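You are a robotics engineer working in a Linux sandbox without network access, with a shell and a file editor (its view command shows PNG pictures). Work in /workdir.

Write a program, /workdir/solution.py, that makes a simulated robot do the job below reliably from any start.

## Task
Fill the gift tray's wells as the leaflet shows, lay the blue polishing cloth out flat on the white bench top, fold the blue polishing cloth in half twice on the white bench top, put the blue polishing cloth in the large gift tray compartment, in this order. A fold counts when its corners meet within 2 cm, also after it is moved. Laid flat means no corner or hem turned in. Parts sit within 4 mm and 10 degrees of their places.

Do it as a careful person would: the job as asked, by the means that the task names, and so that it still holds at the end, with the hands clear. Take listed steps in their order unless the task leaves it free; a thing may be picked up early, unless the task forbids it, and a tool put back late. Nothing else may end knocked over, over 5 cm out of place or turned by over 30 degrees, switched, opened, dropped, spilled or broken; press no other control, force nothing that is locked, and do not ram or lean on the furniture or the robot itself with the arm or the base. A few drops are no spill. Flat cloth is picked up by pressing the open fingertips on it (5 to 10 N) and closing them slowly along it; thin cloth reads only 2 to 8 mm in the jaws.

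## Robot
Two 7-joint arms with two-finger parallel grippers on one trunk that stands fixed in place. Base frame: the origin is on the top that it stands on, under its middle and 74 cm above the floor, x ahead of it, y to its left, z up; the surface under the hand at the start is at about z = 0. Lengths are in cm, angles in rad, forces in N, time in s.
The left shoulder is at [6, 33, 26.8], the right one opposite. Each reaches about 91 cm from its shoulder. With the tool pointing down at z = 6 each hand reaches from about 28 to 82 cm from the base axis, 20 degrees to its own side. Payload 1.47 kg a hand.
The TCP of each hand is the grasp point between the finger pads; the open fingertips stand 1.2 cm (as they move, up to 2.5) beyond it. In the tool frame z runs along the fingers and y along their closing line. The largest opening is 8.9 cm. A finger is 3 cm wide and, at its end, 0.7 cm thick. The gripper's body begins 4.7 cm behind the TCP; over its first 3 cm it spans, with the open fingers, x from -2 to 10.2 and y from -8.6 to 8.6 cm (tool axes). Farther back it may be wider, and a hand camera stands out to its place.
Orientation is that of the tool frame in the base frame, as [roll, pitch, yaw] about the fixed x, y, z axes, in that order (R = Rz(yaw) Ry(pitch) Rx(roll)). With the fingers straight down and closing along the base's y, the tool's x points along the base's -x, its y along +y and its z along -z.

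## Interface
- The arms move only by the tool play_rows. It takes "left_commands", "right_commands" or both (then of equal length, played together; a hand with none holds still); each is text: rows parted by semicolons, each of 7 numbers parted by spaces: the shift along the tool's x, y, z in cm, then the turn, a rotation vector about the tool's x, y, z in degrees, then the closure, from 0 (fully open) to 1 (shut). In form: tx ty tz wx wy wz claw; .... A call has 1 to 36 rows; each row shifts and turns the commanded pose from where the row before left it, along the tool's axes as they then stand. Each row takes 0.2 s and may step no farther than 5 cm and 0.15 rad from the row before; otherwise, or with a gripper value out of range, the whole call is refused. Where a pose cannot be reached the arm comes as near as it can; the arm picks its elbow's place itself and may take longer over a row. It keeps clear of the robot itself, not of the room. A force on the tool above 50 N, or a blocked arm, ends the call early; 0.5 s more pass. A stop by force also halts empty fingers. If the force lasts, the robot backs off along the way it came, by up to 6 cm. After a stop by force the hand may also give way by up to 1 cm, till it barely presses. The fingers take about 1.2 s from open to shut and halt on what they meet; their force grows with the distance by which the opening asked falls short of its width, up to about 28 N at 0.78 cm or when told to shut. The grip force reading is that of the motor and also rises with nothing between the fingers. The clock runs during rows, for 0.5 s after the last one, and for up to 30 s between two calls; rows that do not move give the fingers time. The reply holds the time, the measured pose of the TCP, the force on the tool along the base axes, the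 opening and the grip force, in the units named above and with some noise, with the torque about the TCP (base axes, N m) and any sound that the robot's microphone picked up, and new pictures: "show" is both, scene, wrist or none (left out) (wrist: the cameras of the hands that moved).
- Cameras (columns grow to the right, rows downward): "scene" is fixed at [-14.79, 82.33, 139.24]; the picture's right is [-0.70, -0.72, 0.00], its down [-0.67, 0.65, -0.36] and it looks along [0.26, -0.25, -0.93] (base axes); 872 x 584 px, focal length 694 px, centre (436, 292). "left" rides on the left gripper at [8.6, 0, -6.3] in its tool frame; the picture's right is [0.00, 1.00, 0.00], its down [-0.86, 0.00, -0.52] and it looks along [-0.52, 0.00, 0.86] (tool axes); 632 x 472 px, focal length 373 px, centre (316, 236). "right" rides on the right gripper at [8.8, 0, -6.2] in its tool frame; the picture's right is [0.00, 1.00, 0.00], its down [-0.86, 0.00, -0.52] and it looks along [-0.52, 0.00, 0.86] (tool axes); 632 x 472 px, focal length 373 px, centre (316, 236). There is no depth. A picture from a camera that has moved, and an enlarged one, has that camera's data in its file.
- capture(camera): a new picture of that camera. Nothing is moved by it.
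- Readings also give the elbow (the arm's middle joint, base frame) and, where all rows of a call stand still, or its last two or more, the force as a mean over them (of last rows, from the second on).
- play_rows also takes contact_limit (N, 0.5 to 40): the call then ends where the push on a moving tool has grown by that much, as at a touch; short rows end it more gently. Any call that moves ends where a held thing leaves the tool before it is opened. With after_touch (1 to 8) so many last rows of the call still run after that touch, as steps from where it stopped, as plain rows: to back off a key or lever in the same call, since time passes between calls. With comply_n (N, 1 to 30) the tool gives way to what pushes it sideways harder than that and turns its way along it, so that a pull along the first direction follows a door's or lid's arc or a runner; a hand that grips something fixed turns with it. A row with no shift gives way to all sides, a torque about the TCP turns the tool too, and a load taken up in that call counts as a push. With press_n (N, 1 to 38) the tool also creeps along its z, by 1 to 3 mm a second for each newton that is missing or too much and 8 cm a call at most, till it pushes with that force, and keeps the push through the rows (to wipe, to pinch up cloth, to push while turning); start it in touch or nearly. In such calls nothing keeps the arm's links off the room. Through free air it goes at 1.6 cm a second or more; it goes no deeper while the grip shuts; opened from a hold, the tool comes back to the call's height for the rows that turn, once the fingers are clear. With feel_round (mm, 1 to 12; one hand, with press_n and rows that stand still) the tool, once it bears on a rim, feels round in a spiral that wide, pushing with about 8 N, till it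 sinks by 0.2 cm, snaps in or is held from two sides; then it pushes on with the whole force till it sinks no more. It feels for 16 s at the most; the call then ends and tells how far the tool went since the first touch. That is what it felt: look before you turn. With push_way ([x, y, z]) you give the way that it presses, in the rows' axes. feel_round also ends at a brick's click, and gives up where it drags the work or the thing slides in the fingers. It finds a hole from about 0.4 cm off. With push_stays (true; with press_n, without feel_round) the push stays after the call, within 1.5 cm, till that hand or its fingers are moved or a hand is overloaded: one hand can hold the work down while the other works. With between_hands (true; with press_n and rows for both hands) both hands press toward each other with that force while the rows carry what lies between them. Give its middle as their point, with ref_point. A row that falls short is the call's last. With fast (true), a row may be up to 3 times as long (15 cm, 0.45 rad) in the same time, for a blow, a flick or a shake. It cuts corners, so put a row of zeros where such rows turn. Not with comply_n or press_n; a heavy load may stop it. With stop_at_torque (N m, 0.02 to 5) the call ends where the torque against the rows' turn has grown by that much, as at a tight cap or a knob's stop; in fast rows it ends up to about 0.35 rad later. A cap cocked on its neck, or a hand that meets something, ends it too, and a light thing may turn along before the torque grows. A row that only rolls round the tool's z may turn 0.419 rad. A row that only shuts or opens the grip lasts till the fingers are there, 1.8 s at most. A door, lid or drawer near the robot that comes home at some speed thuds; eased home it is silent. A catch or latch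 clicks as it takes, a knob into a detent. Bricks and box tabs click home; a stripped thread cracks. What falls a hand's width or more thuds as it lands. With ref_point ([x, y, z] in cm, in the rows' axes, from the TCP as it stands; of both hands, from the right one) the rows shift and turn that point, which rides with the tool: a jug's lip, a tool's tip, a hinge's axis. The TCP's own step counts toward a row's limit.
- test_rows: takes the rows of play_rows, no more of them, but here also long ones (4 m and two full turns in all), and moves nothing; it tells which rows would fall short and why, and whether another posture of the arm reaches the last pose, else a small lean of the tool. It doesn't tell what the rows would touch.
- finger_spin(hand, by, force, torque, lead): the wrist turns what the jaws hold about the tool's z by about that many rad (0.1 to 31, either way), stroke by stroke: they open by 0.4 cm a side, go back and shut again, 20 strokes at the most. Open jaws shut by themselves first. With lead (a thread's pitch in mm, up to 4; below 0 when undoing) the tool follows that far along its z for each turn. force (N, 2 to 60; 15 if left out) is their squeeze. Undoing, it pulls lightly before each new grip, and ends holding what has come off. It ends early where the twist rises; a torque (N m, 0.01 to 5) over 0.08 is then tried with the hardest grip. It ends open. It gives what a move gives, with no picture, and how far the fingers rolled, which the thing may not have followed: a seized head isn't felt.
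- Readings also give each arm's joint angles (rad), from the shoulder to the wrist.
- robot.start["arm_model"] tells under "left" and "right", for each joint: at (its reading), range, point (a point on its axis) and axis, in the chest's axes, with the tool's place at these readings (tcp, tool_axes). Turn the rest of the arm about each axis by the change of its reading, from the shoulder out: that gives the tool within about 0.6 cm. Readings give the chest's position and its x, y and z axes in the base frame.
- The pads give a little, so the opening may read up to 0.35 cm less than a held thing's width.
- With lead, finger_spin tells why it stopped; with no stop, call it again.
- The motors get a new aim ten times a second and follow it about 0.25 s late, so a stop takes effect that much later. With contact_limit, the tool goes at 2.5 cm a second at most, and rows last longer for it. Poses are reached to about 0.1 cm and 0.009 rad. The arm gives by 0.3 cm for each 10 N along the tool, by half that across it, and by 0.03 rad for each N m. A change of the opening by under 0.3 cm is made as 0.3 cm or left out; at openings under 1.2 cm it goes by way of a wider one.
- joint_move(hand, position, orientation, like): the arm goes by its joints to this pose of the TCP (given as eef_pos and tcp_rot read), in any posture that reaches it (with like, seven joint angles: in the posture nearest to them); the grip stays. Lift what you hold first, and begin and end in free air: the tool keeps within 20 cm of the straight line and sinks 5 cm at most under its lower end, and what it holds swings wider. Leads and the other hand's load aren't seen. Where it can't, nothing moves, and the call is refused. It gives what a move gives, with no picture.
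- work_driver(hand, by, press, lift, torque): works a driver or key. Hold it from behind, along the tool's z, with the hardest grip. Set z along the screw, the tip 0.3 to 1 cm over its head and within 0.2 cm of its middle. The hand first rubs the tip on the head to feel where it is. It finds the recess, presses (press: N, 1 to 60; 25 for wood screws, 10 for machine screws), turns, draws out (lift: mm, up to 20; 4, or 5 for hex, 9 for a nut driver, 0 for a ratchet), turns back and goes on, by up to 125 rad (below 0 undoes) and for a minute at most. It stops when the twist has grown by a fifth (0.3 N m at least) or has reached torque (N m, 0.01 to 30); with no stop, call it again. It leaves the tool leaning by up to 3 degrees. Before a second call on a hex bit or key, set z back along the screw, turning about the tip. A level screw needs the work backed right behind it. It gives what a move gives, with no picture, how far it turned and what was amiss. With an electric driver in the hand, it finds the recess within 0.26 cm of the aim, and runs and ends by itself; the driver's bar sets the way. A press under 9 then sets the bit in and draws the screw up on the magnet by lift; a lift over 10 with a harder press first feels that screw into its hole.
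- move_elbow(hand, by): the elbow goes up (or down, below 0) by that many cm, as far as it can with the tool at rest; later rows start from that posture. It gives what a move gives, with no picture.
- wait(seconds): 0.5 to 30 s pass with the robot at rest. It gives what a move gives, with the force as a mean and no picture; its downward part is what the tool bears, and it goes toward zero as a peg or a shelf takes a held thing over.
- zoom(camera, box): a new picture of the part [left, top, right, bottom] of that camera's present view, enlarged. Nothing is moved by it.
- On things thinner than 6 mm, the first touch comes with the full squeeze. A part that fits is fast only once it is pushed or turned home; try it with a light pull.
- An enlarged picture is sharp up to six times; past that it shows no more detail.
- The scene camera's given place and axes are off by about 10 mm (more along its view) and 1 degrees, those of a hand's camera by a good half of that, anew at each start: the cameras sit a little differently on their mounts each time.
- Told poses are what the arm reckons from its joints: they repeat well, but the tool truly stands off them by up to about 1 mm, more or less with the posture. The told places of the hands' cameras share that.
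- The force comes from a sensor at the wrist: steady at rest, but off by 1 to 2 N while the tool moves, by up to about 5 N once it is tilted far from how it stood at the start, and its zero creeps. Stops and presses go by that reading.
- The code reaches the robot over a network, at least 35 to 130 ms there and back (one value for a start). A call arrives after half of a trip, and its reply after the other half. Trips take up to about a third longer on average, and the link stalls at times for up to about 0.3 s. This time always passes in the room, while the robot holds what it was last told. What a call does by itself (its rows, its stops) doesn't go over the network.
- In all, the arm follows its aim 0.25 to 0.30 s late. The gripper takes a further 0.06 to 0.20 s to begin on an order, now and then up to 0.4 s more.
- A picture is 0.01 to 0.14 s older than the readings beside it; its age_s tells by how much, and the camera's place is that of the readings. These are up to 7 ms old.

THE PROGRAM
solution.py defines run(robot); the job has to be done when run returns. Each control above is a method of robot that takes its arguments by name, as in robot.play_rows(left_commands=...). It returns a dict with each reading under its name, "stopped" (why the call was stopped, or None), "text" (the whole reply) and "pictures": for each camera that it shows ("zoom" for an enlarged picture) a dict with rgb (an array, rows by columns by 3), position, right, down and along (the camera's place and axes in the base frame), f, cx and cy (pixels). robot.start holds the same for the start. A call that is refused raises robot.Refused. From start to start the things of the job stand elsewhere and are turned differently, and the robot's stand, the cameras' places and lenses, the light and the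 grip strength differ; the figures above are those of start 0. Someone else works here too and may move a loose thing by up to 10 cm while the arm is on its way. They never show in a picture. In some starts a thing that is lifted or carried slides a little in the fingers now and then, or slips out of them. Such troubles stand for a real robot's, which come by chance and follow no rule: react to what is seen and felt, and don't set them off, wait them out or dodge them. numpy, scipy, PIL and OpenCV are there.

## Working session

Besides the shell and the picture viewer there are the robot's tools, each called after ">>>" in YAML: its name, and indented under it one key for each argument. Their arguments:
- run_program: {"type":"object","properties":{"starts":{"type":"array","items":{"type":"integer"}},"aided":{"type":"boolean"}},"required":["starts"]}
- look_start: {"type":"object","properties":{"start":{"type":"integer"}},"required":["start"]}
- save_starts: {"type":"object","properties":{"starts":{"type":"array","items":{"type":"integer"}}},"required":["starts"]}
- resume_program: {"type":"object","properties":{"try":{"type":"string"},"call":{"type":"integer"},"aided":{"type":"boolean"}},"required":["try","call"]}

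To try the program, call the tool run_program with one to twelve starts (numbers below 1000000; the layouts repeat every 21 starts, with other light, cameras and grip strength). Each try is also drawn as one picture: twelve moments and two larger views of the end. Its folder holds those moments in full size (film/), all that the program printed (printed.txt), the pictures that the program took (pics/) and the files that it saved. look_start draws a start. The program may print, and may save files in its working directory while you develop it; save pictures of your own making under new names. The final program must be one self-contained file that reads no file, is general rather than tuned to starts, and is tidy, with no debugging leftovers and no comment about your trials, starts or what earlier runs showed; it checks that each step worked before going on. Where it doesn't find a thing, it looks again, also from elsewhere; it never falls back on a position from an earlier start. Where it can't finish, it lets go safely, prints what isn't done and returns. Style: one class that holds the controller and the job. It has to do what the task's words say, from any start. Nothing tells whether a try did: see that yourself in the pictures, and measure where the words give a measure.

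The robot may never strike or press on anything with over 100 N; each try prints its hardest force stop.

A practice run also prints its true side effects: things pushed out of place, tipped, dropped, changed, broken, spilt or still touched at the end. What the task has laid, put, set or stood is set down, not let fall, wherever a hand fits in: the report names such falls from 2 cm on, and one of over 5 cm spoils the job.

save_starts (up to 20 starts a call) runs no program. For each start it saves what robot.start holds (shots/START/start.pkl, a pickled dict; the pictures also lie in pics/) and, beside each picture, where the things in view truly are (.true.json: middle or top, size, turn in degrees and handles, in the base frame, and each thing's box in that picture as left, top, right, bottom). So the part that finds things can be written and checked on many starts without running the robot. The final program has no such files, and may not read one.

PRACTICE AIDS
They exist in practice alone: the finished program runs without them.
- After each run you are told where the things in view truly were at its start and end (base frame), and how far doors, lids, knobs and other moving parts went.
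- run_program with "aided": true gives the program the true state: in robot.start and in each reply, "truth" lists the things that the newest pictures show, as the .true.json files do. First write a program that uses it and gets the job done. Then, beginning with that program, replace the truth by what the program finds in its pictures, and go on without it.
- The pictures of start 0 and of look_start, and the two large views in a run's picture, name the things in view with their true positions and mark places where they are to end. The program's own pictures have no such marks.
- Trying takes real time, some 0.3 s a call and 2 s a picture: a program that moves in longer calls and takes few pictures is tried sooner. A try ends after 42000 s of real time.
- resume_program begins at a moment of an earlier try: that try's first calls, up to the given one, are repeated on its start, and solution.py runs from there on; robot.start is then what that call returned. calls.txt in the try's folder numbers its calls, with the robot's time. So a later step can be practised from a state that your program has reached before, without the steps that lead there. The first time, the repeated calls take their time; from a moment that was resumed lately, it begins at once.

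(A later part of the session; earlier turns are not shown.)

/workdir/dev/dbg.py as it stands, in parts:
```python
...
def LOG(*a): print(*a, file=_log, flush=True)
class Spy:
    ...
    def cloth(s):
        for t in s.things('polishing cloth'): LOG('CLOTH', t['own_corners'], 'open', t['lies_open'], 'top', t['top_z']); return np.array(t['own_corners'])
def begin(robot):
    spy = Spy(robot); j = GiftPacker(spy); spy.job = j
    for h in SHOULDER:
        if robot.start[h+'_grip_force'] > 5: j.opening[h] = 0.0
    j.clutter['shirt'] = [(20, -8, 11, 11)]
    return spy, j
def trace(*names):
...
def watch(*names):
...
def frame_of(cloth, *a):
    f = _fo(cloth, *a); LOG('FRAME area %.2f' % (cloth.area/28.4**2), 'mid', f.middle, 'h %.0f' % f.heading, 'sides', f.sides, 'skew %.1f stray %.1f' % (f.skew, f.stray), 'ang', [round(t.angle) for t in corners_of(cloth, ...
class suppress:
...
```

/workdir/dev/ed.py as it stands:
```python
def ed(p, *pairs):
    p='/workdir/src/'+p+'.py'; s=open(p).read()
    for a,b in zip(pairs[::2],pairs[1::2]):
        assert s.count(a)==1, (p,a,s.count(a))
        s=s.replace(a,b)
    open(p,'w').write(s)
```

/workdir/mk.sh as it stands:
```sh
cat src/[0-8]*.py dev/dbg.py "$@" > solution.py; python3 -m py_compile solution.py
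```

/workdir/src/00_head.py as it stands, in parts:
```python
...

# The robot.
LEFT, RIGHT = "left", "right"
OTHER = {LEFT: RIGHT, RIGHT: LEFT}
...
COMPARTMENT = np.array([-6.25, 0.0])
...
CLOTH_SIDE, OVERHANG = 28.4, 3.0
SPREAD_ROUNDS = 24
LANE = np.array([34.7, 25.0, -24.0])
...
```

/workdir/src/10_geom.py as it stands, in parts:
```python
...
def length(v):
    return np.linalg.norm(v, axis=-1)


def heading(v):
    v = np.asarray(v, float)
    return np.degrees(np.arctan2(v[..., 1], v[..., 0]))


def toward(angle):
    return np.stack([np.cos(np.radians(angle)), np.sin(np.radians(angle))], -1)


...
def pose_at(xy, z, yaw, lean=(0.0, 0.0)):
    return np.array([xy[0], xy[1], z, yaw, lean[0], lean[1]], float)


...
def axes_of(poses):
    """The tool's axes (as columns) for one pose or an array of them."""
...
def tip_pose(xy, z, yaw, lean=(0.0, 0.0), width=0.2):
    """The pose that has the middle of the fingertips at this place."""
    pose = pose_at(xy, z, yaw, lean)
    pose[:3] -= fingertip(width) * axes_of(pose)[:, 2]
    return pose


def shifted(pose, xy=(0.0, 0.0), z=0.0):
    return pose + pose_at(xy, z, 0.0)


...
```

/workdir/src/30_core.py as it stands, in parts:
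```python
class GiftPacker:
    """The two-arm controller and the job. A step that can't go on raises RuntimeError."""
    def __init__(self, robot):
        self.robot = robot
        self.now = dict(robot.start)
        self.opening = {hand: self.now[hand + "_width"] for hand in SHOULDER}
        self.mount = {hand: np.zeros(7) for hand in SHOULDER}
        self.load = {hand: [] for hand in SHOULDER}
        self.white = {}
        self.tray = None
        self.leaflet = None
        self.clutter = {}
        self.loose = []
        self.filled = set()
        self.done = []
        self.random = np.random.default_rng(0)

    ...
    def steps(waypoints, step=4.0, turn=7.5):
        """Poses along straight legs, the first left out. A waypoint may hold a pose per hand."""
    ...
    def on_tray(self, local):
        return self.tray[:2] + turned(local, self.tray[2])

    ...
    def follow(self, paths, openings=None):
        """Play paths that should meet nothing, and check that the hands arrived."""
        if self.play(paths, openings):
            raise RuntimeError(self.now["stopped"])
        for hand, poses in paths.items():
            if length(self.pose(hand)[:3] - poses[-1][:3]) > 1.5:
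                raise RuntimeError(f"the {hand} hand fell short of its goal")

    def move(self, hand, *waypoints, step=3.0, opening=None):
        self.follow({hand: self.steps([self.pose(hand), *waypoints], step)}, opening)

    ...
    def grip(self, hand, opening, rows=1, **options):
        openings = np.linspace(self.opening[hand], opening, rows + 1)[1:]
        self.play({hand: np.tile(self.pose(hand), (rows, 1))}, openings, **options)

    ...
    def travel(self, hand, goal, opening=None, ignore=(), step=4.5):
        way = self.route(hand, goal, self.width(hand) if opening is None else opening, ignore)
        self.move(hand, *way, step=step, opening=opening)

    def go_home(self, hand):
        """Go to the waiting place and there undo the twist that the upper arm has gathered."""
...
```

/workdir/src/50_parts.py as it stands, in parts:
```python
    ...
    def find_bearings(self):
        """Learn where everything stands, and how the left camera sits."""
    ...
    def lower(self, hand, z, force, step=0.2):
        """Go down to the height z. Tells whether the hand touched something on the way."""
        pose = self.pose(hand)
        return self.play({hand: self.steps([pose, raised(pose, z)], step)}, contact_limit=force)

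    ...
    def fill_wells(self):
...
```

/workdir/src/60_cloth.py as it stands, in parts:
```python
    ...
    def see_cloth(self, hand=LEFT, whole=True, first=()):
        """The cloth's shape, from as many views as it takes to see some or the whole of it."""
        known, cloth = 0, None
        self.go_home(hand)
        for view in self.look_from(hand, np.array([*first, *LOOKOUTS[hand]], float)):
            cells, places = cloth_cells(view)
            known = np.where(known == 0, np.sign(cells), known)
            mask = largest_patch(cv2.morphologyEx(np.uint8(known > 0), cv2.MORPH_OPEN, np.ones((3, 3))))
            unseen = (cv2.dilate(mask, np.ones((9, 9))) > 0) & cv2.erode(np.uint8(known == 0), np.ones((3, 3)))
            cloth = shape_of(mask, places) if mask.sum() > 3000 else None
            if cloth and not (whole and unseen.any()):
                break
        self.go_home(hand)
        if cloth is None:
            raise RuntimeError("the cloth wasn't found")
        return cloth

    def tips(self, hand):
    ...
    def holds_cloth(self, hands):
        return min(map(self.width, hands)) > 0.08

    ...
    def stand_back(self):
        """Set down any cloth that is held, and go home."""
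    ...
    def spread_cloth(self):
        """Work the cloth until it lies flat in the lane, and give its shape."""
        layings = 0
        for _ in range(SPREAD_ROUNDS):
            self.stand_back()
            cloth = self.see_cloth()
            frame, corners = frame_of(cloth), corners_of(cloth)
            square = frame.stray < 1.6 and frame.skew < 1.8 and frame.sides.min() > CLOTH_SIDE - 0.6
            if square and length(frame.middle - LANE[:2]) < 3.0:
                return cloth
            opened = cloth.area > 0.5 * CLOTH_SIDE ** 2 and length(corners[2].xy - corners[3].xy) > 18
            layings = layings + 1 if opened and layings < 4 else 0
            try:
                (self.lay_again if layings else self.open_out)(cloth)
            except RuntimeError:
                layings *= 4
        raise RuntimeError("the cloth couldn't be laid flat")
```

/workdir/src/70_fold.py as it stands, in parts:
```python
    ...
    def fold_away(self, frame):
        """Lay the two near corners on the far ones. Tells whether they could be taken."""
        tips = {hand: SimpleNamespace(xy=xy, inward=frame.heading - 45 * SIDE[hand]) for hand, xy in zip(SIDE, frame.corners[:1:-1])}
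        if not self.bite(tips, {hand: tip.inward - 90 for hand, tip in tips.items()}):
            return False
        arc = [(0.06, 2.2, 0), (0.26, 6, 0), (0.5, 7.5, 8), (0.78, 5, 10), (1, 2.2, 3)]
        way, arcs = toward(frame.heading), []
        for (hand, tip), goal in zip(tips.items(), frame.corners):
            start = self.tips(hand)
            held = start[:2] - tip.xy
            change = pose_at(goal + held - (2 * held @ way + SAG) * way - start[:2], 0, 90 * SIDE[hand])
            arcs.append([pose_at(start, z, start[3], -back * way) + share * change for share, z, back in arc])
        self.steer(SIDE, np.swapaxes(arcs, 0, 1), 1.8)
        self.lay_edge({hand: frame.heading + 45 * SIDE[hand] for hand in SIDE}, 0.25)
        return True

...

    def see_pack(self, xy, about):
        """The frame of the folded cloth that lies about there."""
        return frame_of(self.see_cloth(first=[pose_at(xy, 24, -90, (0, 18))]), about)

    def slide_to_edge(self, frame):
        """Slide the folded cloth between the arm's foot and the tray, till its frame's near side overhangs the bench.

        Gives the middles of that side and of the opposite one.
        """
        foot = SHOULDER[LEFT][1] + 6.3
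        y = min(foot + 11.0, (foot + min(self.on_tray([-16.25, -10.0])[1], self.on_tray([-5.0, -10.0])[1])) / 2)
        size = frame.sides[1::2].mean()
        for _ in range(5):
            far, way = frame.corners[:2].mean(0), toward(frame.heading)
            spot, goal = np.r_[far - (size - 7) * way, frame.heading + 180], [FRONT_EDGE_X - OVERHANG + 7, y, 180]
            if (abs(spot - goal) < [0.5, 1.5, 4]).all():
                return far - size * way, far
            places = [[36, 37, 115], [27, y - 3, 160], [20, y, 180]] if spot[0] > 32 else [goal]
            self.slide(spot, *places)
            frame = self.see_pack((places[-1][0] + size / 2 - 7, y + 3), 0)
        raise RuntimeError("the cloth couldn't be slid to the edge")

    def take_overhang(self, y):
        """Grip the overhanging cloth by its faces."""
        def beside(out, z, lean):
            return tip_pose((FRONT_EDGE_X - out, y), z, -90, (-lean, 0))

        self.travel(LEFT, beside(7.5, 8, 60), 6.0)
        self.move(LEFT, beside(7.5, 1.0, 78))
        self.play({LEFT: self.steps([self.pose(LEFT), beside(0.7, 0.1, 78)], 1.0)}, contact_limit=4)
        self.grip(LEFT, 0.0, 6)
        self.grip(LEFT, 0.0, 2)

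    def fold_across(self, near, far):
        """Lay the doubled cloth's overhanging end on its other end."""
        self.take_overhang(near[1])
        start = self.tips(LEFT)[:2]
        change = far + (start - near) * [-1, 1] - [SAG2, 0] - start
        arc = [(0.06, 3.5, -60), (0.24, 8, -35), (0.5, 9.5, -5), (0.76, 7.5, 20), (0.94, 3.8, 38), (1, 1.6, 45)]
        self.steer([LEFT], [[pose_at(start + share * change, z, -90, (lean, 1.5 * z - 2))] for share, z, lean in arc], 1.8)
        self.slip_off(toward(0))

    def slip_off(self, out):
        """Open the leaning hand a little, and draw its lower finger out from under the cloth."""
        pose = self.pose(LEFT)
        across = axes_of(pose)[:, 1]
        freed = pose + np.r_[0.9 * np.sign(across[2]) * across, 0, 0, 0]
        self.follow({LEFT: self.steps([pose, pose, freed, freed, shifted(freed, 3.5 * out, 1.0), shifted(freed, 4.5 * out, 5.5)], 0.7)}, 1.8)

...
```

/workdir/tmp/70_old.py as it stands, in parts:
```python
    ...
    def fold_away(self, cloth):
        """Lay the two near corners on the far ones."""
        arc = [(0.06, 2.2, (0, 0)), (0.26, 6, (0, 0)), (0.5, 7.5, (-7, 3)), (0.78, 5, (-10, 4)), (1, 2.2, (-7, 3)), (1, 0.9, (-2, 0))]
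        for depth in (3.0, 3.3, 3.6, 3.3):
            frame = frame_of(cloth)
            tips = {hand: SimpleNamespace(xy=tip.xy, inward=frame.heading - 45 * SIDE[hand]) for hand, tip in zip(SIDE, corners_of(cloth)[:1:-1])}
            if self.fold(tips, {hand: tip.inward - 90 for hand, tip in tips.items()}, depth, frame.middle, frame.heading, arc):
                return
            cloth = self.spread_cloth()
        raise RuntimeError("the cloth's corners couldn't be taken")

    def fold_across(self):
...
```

View /workdir/tmp/a.png

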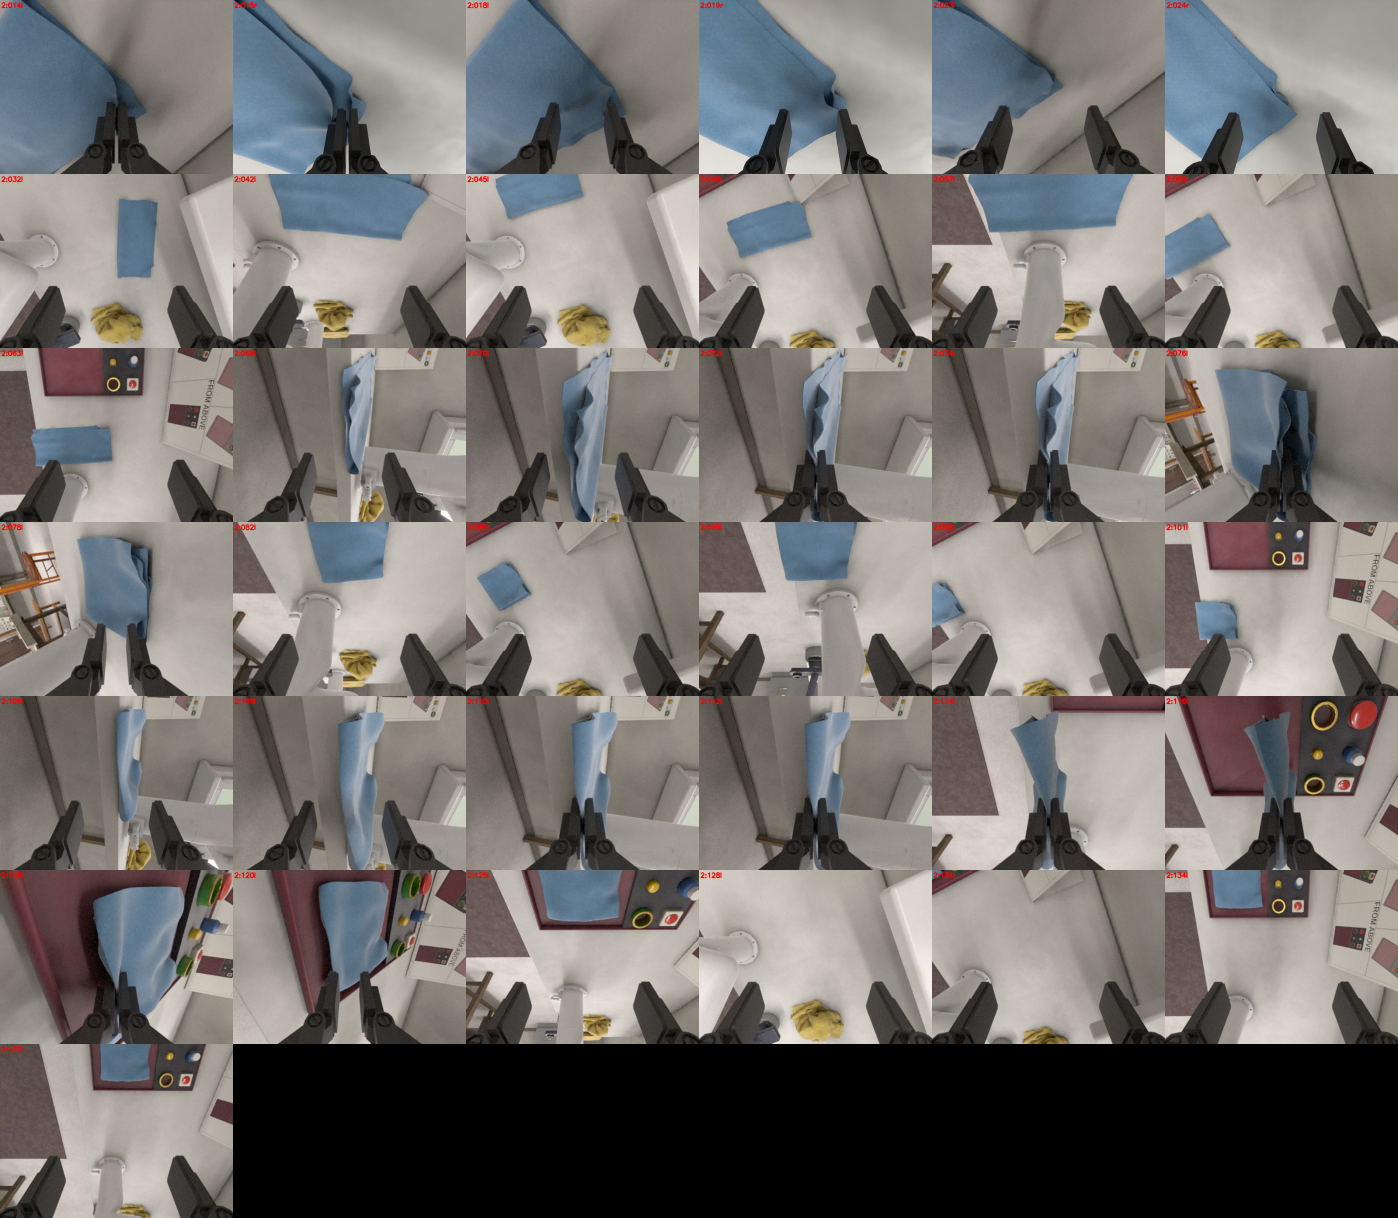

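```bash
cd /workdir; cat src/40_look.py; sed -n 1,10p src/50_parts.py; sed -n 31,212p src/50_parts.py
```

```text
    # ------------------------------------------------------------------ seeing

    def view_of(self, hand, picture):
        """A picture's camera, its colour contrasts and the pixels that the fingers leave clear."""
        image = cv2.GaussianBlur(picture["rgb"].astype(np.float32), (0, 0), 0.8)
        grey = image.min(2)
        white = self.white.setdefault(hand, np.median(image[grey > np.percentile(grey, 60)], 0))
        r, g, b = (image * white.mean() / white).transpose(2, 0, 1)
        view = SimpleNamespace(
            origin=np.array(picture["position"]), axes=np.array([picture[key] for key in ("right", "down", "along")]).T,
            focal=picture["f"], centre=np.array([picture["cx"], picture["cy"]]), mount=self.mount[hand],
            red=contrast(r, g), yellow=contrast(g, b), blue=contrast(b, r), light=g / np.percentile(grey, 85))
        pose, half, tip = self.pose(hand), self.width(hand) / 2, fingertip(self.width(hand))
        fingers = np.zeros(grey.shape, np.uint8)
        for side in (-1, 1):
            box = [[x, side * (half + y), tip - z] for x in (-1.7, 1.7) for y, z in [(-0.3, -0.3), (1.2, -0.3), (-0.3, 7), (3.5, 6)]]
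            corners = to_pixels(view, pose[:3] + box @ axes_of(pose).T)
            cv2.fillConvexPoly(fingers, cv2.convexHull(corners.astype(np.int32)), 1)
        view.clear = fingers == 0
        return view

    def look(self, hand):
        self.rest()
        return self.view_of(hand, self.robot.capture(camera=hand)["pictures"][hand])

    def calibrate(self, views):
        """Find how the left camera sits on its mount, and the tray, from the wells seen from all sides."""
        sightings = well_sightings(views, self.tray, WELLS)
        if len({id(view) for view, _, _ in sightings}) < 4:
            return False
        fit = robust_fit(lambda x: np.r_[well_errors(sightings, x[:3], x[3:]), 0.05 * x[3:]], np.r_[self.tray, np.zeros(7)])
        if np.percentile(abs(fit.fun), 80) > 0.1:
            return False
        self.tray, self.mount[LEFT][:] = fit.x[:3], fit.x[3:]
        return True

    def track_tray(self, view, well):
        """Set the tray's place right by an empty well. Tells whether that was seen about where it should be."""
        sightings = well_sightings([view], self.tray, [well])
        if not sightings:
            return False
        fit = robust_fit(lambda xy: well_errors(sightings, np.r_[xy, self.tray[2]]), self.tray[:2])
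        if np.percentile(abs(fit.fun), 80) > 0.1 or length(fit.x - self.tray[:2]) > 1.5:
            return False
        self.tray[:2] = fit.x
        return True

    def floor_at(self, xy):
        """The height that a part at this place stands on."""
        local = turned(xy - self.tray[:2], -self.tray[2])
        return TRAY_FLOOR if (abs(local) < TRAY_HALF).all() else 0.0

    def parts_in(self, view, kinds=PARTS, floor=None):
        """The upright parts that a view shows, on the bench or the tray unless their floor is given."""
        found = []
        for kind in kinds:
            shape = PARTS[kind]
            for pixels in outlines(view, *part_colour(view, kind), convex=kind != "phial"):
                flat = to_level(view, pixels, 2.2 + (floor or 0.0))
                xy = flat.mean(0)
                sight = np.linspace([*xy, 2.2 + (floor or 0.0)], view.origin, 30)
                on_bench = xy[0] > FRONT_EDGE_X and self.room_distance(sight).min() > 0.3
                if not (on_bench and 0.12 < area(flat) / shape.width ** 2 < 2.0 and stands_out(view, kind, pixels)):
                    continue
                z = self.floor_at(xy) if floor is None else floor
                fit = robust_fit(lambda place: part_errors(view, shape, pixels, place, z), xy)
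                error = np.percentile(abs(fit.fun), 75)
                if error < 0.13 + 0.001 * length(sight[0] - view.origin):
                    turn = brooch_heading(view, fit.x, z) if kind == "brooch" else None
                    found.append(SimpleNamespace(kind=kind, xy=fit.x, floor=z, turn=turn))
        return found

    def take_stock(self, view):
        """Note the parts in view as seated or loose. Gives the loose ones."""
        fresh = []
        for part in self.parts_in(view, {well.kind for index, well in enumerate(WELLS) if index not in self.filled}):
            seats = {index for index, well in enumerate(WELLS)
                     if well.kind == part.kind and length(self.on_tray(well.xy) - part.xy) < 0.45}
            self.filled |= seats
            if not seats:
                fresh.append(part)
        # A glint of gold on a larger part can pass for a thimble.
        larger = [part for part in fresh + self.loose if part.kind != "thimble"]
        fresh = [part for part in fresh if part.kind != "thimble" or all(length(part.xy - other.xy) > 2.4 for other in larger)]
        self.loose = fresh + [old for old in self.loose if all(length(old.xy - new.xy) > 2.0 for new in fresh)]
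        return fresh

    # ------------------------------------------------------------------ filling the wells

    def look_from(self, hand, poses, opening=OPEN):
        """Views from those of the poses that are free."""
        for pose in poses:
            if self.margin({hand: [pose, pose]}) > 0.5:
                self.travel(hand, pose, opening)
                yield self.look(hand)

    def find_bearings(self):
        """Learn where everything stands, and how the left camera sits."""
        self.go_home(RIGHT)
        view = self.look(RIGHT)
        self.clutter["laundry"] = heap_cylinders(view, view.yellow > 0.2, 12.0)
        for nudge in NUDGES:
            views = self.survey(nudge)
            if self.tray is None or self.leaflet is None:
                continue
            wells = self.on_tray([9.6, 0.0])
            sides = [pose_at(wells + 1.5 * toward(yaw), z, yaw) for yaw, z in [(0, 10), (-90, 13), (-250, 13), (-180, 10)]]
            views += self.look_from(LEFT, sides)
            if self.calibrate(views):
                for view in views:
                    self.take_stock(view)
                return
        raise RuntimeError("the tray and its leaflet weren't found")

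    def seek(self, kind):
        """A loose part of this kind; where none is known, look for it anew, from other places each time."""
        for nudge in [None, *NUDGES]:
            if nudge is not None:
                views = self.survey(nudge)
                self.loose = []
                for view in views:
                    self.take_stock(view)
            for part in self.loose:
                if part.kind == kind:
                    return part
        raise RuntimeError(f"no upright {kind} was found")

    def yaws_for(self, xy, turn):
        """The yaws at which the left hand can take a round part, or a square one with this heading."""
        yaws = np.arange(0, 360, 15) if turn is None else turn + np.arange(0, 360, 90)
        return [self.unwound(LEFT, pose_at(xy, 0, yaw))[3] for yaw in yaws]

    def way_onto(self, part, opening):
        """From where the camera sees the part well, down to the grasp; askew only where there is no other room."""
        shape = PARTS[part.kind]

        def way(yaw, beyond, lean, last):
            return [tip_pose(part.xy + ahead * toward(yaw), part.floor + GRASP_HEIGHT + up, yaw, np.multiply(share, lean), shape.width)
                    for ahead, up, share in [(beyond, CARRY_LIFT, 1), (0, CARRY_LIFT, 1), (0, 1.5, max(last, 0.7)), (0, 0, last)]]

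        yaws, outward = self.yaws_for(part.xy, part.turn), unit(part.xy - SHOULDER[LEFT][:2])
        square = [way(yaw, beyond, lean, 0) for yaw in yaws
                  for beyond, lean in [(2, (0, 0)), (0, (0, -8)), (0, (-12, 5)), (0, (-25, 5))]]
        if part.turn is not None:
            yaws = yaws + self.yaws_for(part.xy, part.turn - 18) + self.yaws_for(part.xy, part.turn + 18)
        askew = [way(yaw, 0, lean, 0.7) for yaw in yaws for lean in (16 * outward, -16 * outward)]
        costs = np.repeat([0.0, 1.1], [len(square), len(askew)])
        return self.best_way(LEFT, square + askew, opening, ["tray"] * (part.floor > 0), costs)

    def held_place(self, view, hold):
        """How far ahead of the fingers' middle the held part is, by its near edge; None if that isn't seen."""
        pose, shape, capped = self.pose(LEFT), PARTS[hold.kind], hold.kind == "phial"
        z, radius = (shape.rest if capped else shape.profile)[0]
        ahead = np.arange(-1.0, 1.0, 0.01)
        strip = pose[:2] + turned(np.dstack(np.meshgrid(ahead - radius, np.linspace(-0.2, 0.2, 9))), pose[3])
        colour, level = part_colour(view, hold.kind)
        shade = sample(view, np.clip(colour / level, 0.5, 1.2), at_height(strip, pose[2] - hold.drop + z)).mean(0)
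        rise = np.convolve(np.gradient(shade), np.bartlett(21), "same") * (-1 if capped else 1)
        first = np.argmax(rise > 0.6 * rise.max())
        return ahead[rise[:first + 25].argmax()] if rise.max() > 0.15 else None

    def approach(self, kind, opening):
        """Go above a part of this kind and see it from there. Gives the part and the way down, if it is still there."""
        known = self.seek(kind)
        self.loose = [part for part in self.loose if part is not known]
        way = np.array(self.way_onto(known, opening))
        self.travel(LEFT, way[0], opening)
        for part in self.take_stock(self.look(LEFT)):
            turn = wrap(part.turn - known.turn, 90) if part.kind == kind == "brooch" else 0.0
            if part.kind == kind and length(part.xy - known.xy) < 0.6 and abs(turn) < 6:
                return part, way[1:] + pose_at(part.xy - known.xy, 0, turn)
        return None, None

    def pick_up(self, kind):
        """Grip a part of this kind and lift it. Gives how it is held, or None if that didn't work."""
        width = PARTS[kind].width
        part, way = self.approach(kind, width + 1.5)
        if part is None:
            return None
        self.move(LEFT, way[0])
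        if not self.play({LEFT: self.steps(way, 0.5, 4)}, contact_limit=4):
            self.move(LEFT, way[-1])
            self.grip(LEFT, width - 0.9, 3)
            view, pose = self.look(LEFT), self.pose(LEFT)
            hold = SimpleNamespace(kind=kind, drop=pose[2] - part.floor, ahead=(part.xy - pose[:2]) @ toward(pose[3]),
                                   turn=None if part.turn is None else pose[3] - wrap(part.turn - self.tray[2], 90))
            hold.seen = self.held_place(view, hold)
            hold.square = (length(pose[4:]) < 2 and self.width(LEFT) < width + 0.1
                           and hold.seen is not None and abs(hold.seen - hold.ahead) < 0.6)
            if self.width(LEFT) > width - 0.5:
                self.loose = [other for other in self.loose if other is not part]
                self.load[LEFT] = [[7, *(width / 2 - 0.5) * toward(angle), hold.drop - 0.5, 0.5] for angle in range(0, 360, 60)]
                if not self.play({LEFT: self.steps(way[::-1], 1.5, 5)}):
                    return hold
        self.load[LEFT] = []
        self.grip(LEFT, width + 1.5)
        self.move(LEFT, way[0], step=1.5)
        return None

    def carry(self, goal):
        """Travel with a part in the left hand. Tells whether it is still there."""
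        width = self.width(LEFT)
        stopped = self.play({LEFT: self.steps([self.pose(LEFT), *self.route(LEFT, goal, width)], 3.0)})
        return not stopped and self.width(LEFT) > width - 0.4

    def lower(self, hand, z, force, step=0.2):
        """Go down to the height z. Tells whether the hand touched something on the way."""
        pose = self.pose(hand)
        return self.play({hand: self.steps([pose, raised(pose, z)], step)}, contact_limit=force)

    def let_go(self, hold):
        self.load[LEFT] = []
        self.grip(LEFT, PARTS[hold.kind].width + 0.5)
        self.move(LEFT, raised(self.pose(LEFT), max(self.pose(LEFT)[2], hold.drop + CARRY_LIFT + 0.5)), step=1.5)

    def set_aside(self, hold):
        """Stand a badly held part in the empty compartment, to take it anew from there."""
        place = self.on_tray(COMPARTMENT + [2.0, 0.0])
        if self.carry(self.unwound(LEFT, pose_at(place, hold.drop + CARRY_LIFT, self.pose(LEFT)[3]))):
            self.lower(LEFT, hold.drop + TRAY_FLOOR - 0.2, 3, 0.3)

    def insert(self, well, hold):
        """Lower the held part into its well, feeling for the opening if it meets the rim."""
        yaw, seat = self.pose(LEFT)[3], hold.drop + TRAY_FLOOR
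        if hold.turn is not None:
            yaw += wrap(self.tray[2] - yaw, 90)
        for miss in [(0, 0), *(0.13 * toward(np.array([0, 180, 60, 240, 120, 300])))]:
            over = pose_at(self.on_tray(well.xy) + turned(np.subtract(miss, [hold.ahead, 0]), yaw), hold.drop + FOAM_TOP + 0.4, yaw)
            self.move(LEFT, raised(over, max(over[2], self.pose(LEFT)[2])), over, step=1.2)
            self.move(LEFT, over)
            self.lower(LEFT, seat - 0.3, 2.5, 0.12)
            if self.pose(LEFT)[2] < seat + 0.6:
                if self.pose(LEFT)[2] > seat + 0.15:
                    self.lower(LEFT, seat - 0.1, 5, 0.1)
                return True
            self.move(LEFT, over)
        self.move(LEFT, raised(over, hold.drop + CARRY_LIFT))
        return False

    def has_slid(self, view, hold):
        place = self.held_place(view, hold)
        return place is None or abs(place - hold.seen) > 0.2

    def deliver(self, well, hold):
        """Carry the held part to its well and seat it, or else set it down safely."""
        for _ in range(3 if hold.square else 0):
            xy = self.on_tray(well.xy)
            yaws = self.yaws_for(xy, None if hold.turn is None else self.tray[2])
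            ways = [[pose_at(xy + ahead * toward(yaw), hold.drop + up, yaw)
                     for ahead, up in [(2.5, CARRY_LIFT), (0, CARRY_LIFT), (0, TRAY_FLOOR)]] for yaw in yaws]
            twists = 0 if hold.turn is None else abs(wrap(np.array(yaws) - hold.turn))
            lookout = self.best_way(LEFT, ways, self.width(LEFT) + 0.6, ["tray"], twists / 300)[0]
            if not self.carry(lookout):
                break
            view = self.look(LEFT)
            if self.track_tray(view, well):
                if not self.has_slid(view, hold) and self.insert(well, hold):
                    self.let_go(hold)
                    self.move(LEFT, raised(lookout, 11.0))
                    return
                break
            self.survey(opening=None)
        if self.width(LEFT) > PARTS[hold.kind].width - 0.6:
            self.set_aside(hold)
        self.let_go(hold)

    def fill_wells(self):
        for index, well in enumerate(WELLS):
            for _ in range(8):
                self.go_home(LEFT)
                hold = self.pick_up(well.kind)
                if hold:
                    self.deliver(well, hold)
                    self.take_stock(self.look(LEFT))
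                if index in self.filled:
                    break
            else:
                raise RuntimeError(f"the {well.kind} couldn't be seated")
```

```bash
cd /workdir; python3 - <<'E'
exec(open('/workdir/dev/ed.py').read())
s=open('src/70_fold.py').read()
s=s[:s.index('    def slip_off')]+'''    def slip_off(self, out, rise):
        """Open the leaning hand a little, and draw its lower finger out from under the cloth."""
        pose = self.pose(LEFT)
        across = axes_of(pose)[:, 1]
        freed = pose + np.r_[0.9 * np.sign(across[2]) * across, 0, 0, 0]
        self.follow({LEFT: self.steps([pose, pose, freed, freed, shifted(freed, 3.2 * out, rise), shifted(freed, 4.2 * out, 5.5)], 0.7)}, 1.8)

    def pat(self, places):
        """Press the folded cloth's layers together at these places."""
        for xy in places:
            above = tip_pose(xy, 5.0, -90)
            self.travel(LEFT, above, 1.3)
            self.lower(LEFT, above[2] - 4.7, 3, 0.3)
            self.move(LEFT, above)

    def lay_in_tray(self, near):
        """Lift the cloth by its overhanging back, and draw it down into the compartment with its edges trailing."""
        self.take_overhang(near[1])
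        self.move(LEFT, tip_pose((-3.4, near[1]), 6, -90, (-55, 0)), tip_pose((-1, near[1] + 3), 14, -90, (-20, 10)),
                  pose_at((0, 62), 21, -90), step=2.5)
        middle, out = self.on_tray(COMPARTMENT), toward(self.tray[2] + 180)
        arc = [(-8, 18.5, 0), (-8.5, 13.5, 0), (-5, 12.3, 5), (-1, 11, 20), (3, 8, 35), (5.4, 4.5, 38), (6, 2, 38)]
        way = [tip_pose(middle + along * out, z, self.tray[2] - 90, lean * out) for along, z, lean in arc]
        self.move(LEFT, way[0])
        self.move(LEFT, *way[1:], step=1.5)
        self.slip_off(out, 3.0)
        self.pat(self.on_tray(COMPARTMENT + [[-6.3, -4], [-6.3, 4], [4, 5.2]]))
'''
open('src/70_fold.py','w').write(s)
ed('70_fold',"        self.slip_off(toward(0))","        self.slip_off(toward(0), 1.0)\n        self.pat(far + [[-1.8, 0], [-1.8, 5.2]])",
"[[36, 37, 115], [27, y - 3, 160], [20, y, 180]]","[[31, 34, 110], [22, y - 6, 140], [17, y - 2, 165], [13, y, 180]]",
'''    def see_pack(self, xy, about):
        """The frame of the folded cloth that lies about there."""
        return frame_of(self.see_cloth(first=[pose_at(xy, 24, -90, (0, 18))]), about)''',
'''    def see_folded(self, folds, about, xy=None):
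        """The frame of the cloth, which should lie folded so many times, lengthwise along about this heading."""
        frame = frame_of(self.see_cloth(first=[] if xy is None else [pose_at(np.add(xy, [0, 7]), 32, -90, (0, -10))]), about)
        if frame.stray > 2.5 or abs(frame.sides - CLOTH_SIDE / np.array([2, folds, 2, folds])).max() > 2.5:
            raise RuntimeError("the cloth isn't folded neatly")
        return frame''',
"self.see_pack((places[-1][0] + size / 2 - 7, y + 3), 0)","self.see_folded(round(CLOTH_SIDE / size), 0, (places[-1][0] + size / 2 - 4, y))",
"""        self.grip(LEFT, 0.0, 2)
""","""        self.grip(LEFT, 0.0, 2)
        if not self.holds_cloth([LEFT]):
            self.move(LEFT, beside(7.5, 1.0, 78), beside(7.5, 8, 60), opening=6.0)
            raise RuntimeError("the overhanging cloth couldn't be gripped")
""")
ed('60_cloth',"                return cloth\n            opened","                return frame\n            opened","and give its shape","and give its frame")
open('src/80_job.py','w').write('''
    # ------------------------------------------------------------------ the job

    def pack_cloth(self):
        """One go at the cloth's three steps, each checked by eye."""
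        self.done = 1
        frame = self.spread_cloth()
        self.done = 2
        self.fold_away(frame)
        self.stand_back()
        near, far = self.slide_to_edge(self.see_folded(1, LANE[2] - 90))
        self.fold_across(near, far)
        frame = self.see_folded(2, 0, far - [5, 0])
        self.done = 3
        self.lay_in_tray(self.slide_to_edge(frame)[0])
        frame = self.see_folded(2, self.tray[2], self.on_tray(COMPARTMENT))
        if length(frame.middle - self.on_tray(COMPARTMENT)) > 3.5:
            raise RuntimeError("the cloth doesn't lie within the compartment")
        self.done = 4

    def work(self):
        self.find_bearings()
        self.fill_wells()
        self.go_home(LEFT)
        del self.clutter["cloth"]
        for _ in range(CLOTH_TRIES - 1):
            with suppress(RuntimeError):
                return self.pack_cloth()
        self.pack_cloth()

    def run(self):
        """Do the job; where it can't be finished, let go safely and tell what isn't done."""
        try:
            self.work()
        except (RuntimeError, self.robot.Refused) as trouble:
            print(f"Stopped, because {trouble}. Not done: {'; '.join(STEPS[self.done:])}.")
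            with suppress(RuntimeError, self.robot.Refused):
                self.stand_back()


def run(robot):
    GiftPacker(robot).run()
''')
ed('70_fold',''' on the far ones. Tells whether they could be taken."""''',''' on the far ones."""''',
"            return False\n        arc","            raise RuntimeError(\"the cloth's corners couldn't be taken\")\n        arc","0.25)\n        return True\n","0.25)\n")
ed('30_core',"self.done = []","self.done = 0")
ed('00_head',"SPREAD_ROUNDS = 24","SPREAD_ROUNDS, CLOTH_TRIES = 16, 5","# The robot.\n",'''STEPS = ["filling the wells", "laying the cloth out flat", "folding it twice", "putting it in the large compartment"]

# The robot.
''')
E
cat > dev/e39.py <<'E'
SAG=-0.3; SAG2=0.3; SPREAD_ROUNDS=9; CLOTH_TRIES=1
@guarded
def run(robot):
    s, j = begin(robot); j.clutter = {}
    trace('hang', 'bite'); watch('fold_away>steer', 'fold_across>slip_off', 'fold_across>steer', 'lay_in_tray>move')
    f = j.fill_wells
    def fill(): f(); LOG('FILLED', j.filled)
    j.fill_wells = fill
    j.work(); print('DONE')
E
sh mk.sh dev/e39.py
```

```text
(no output)
```

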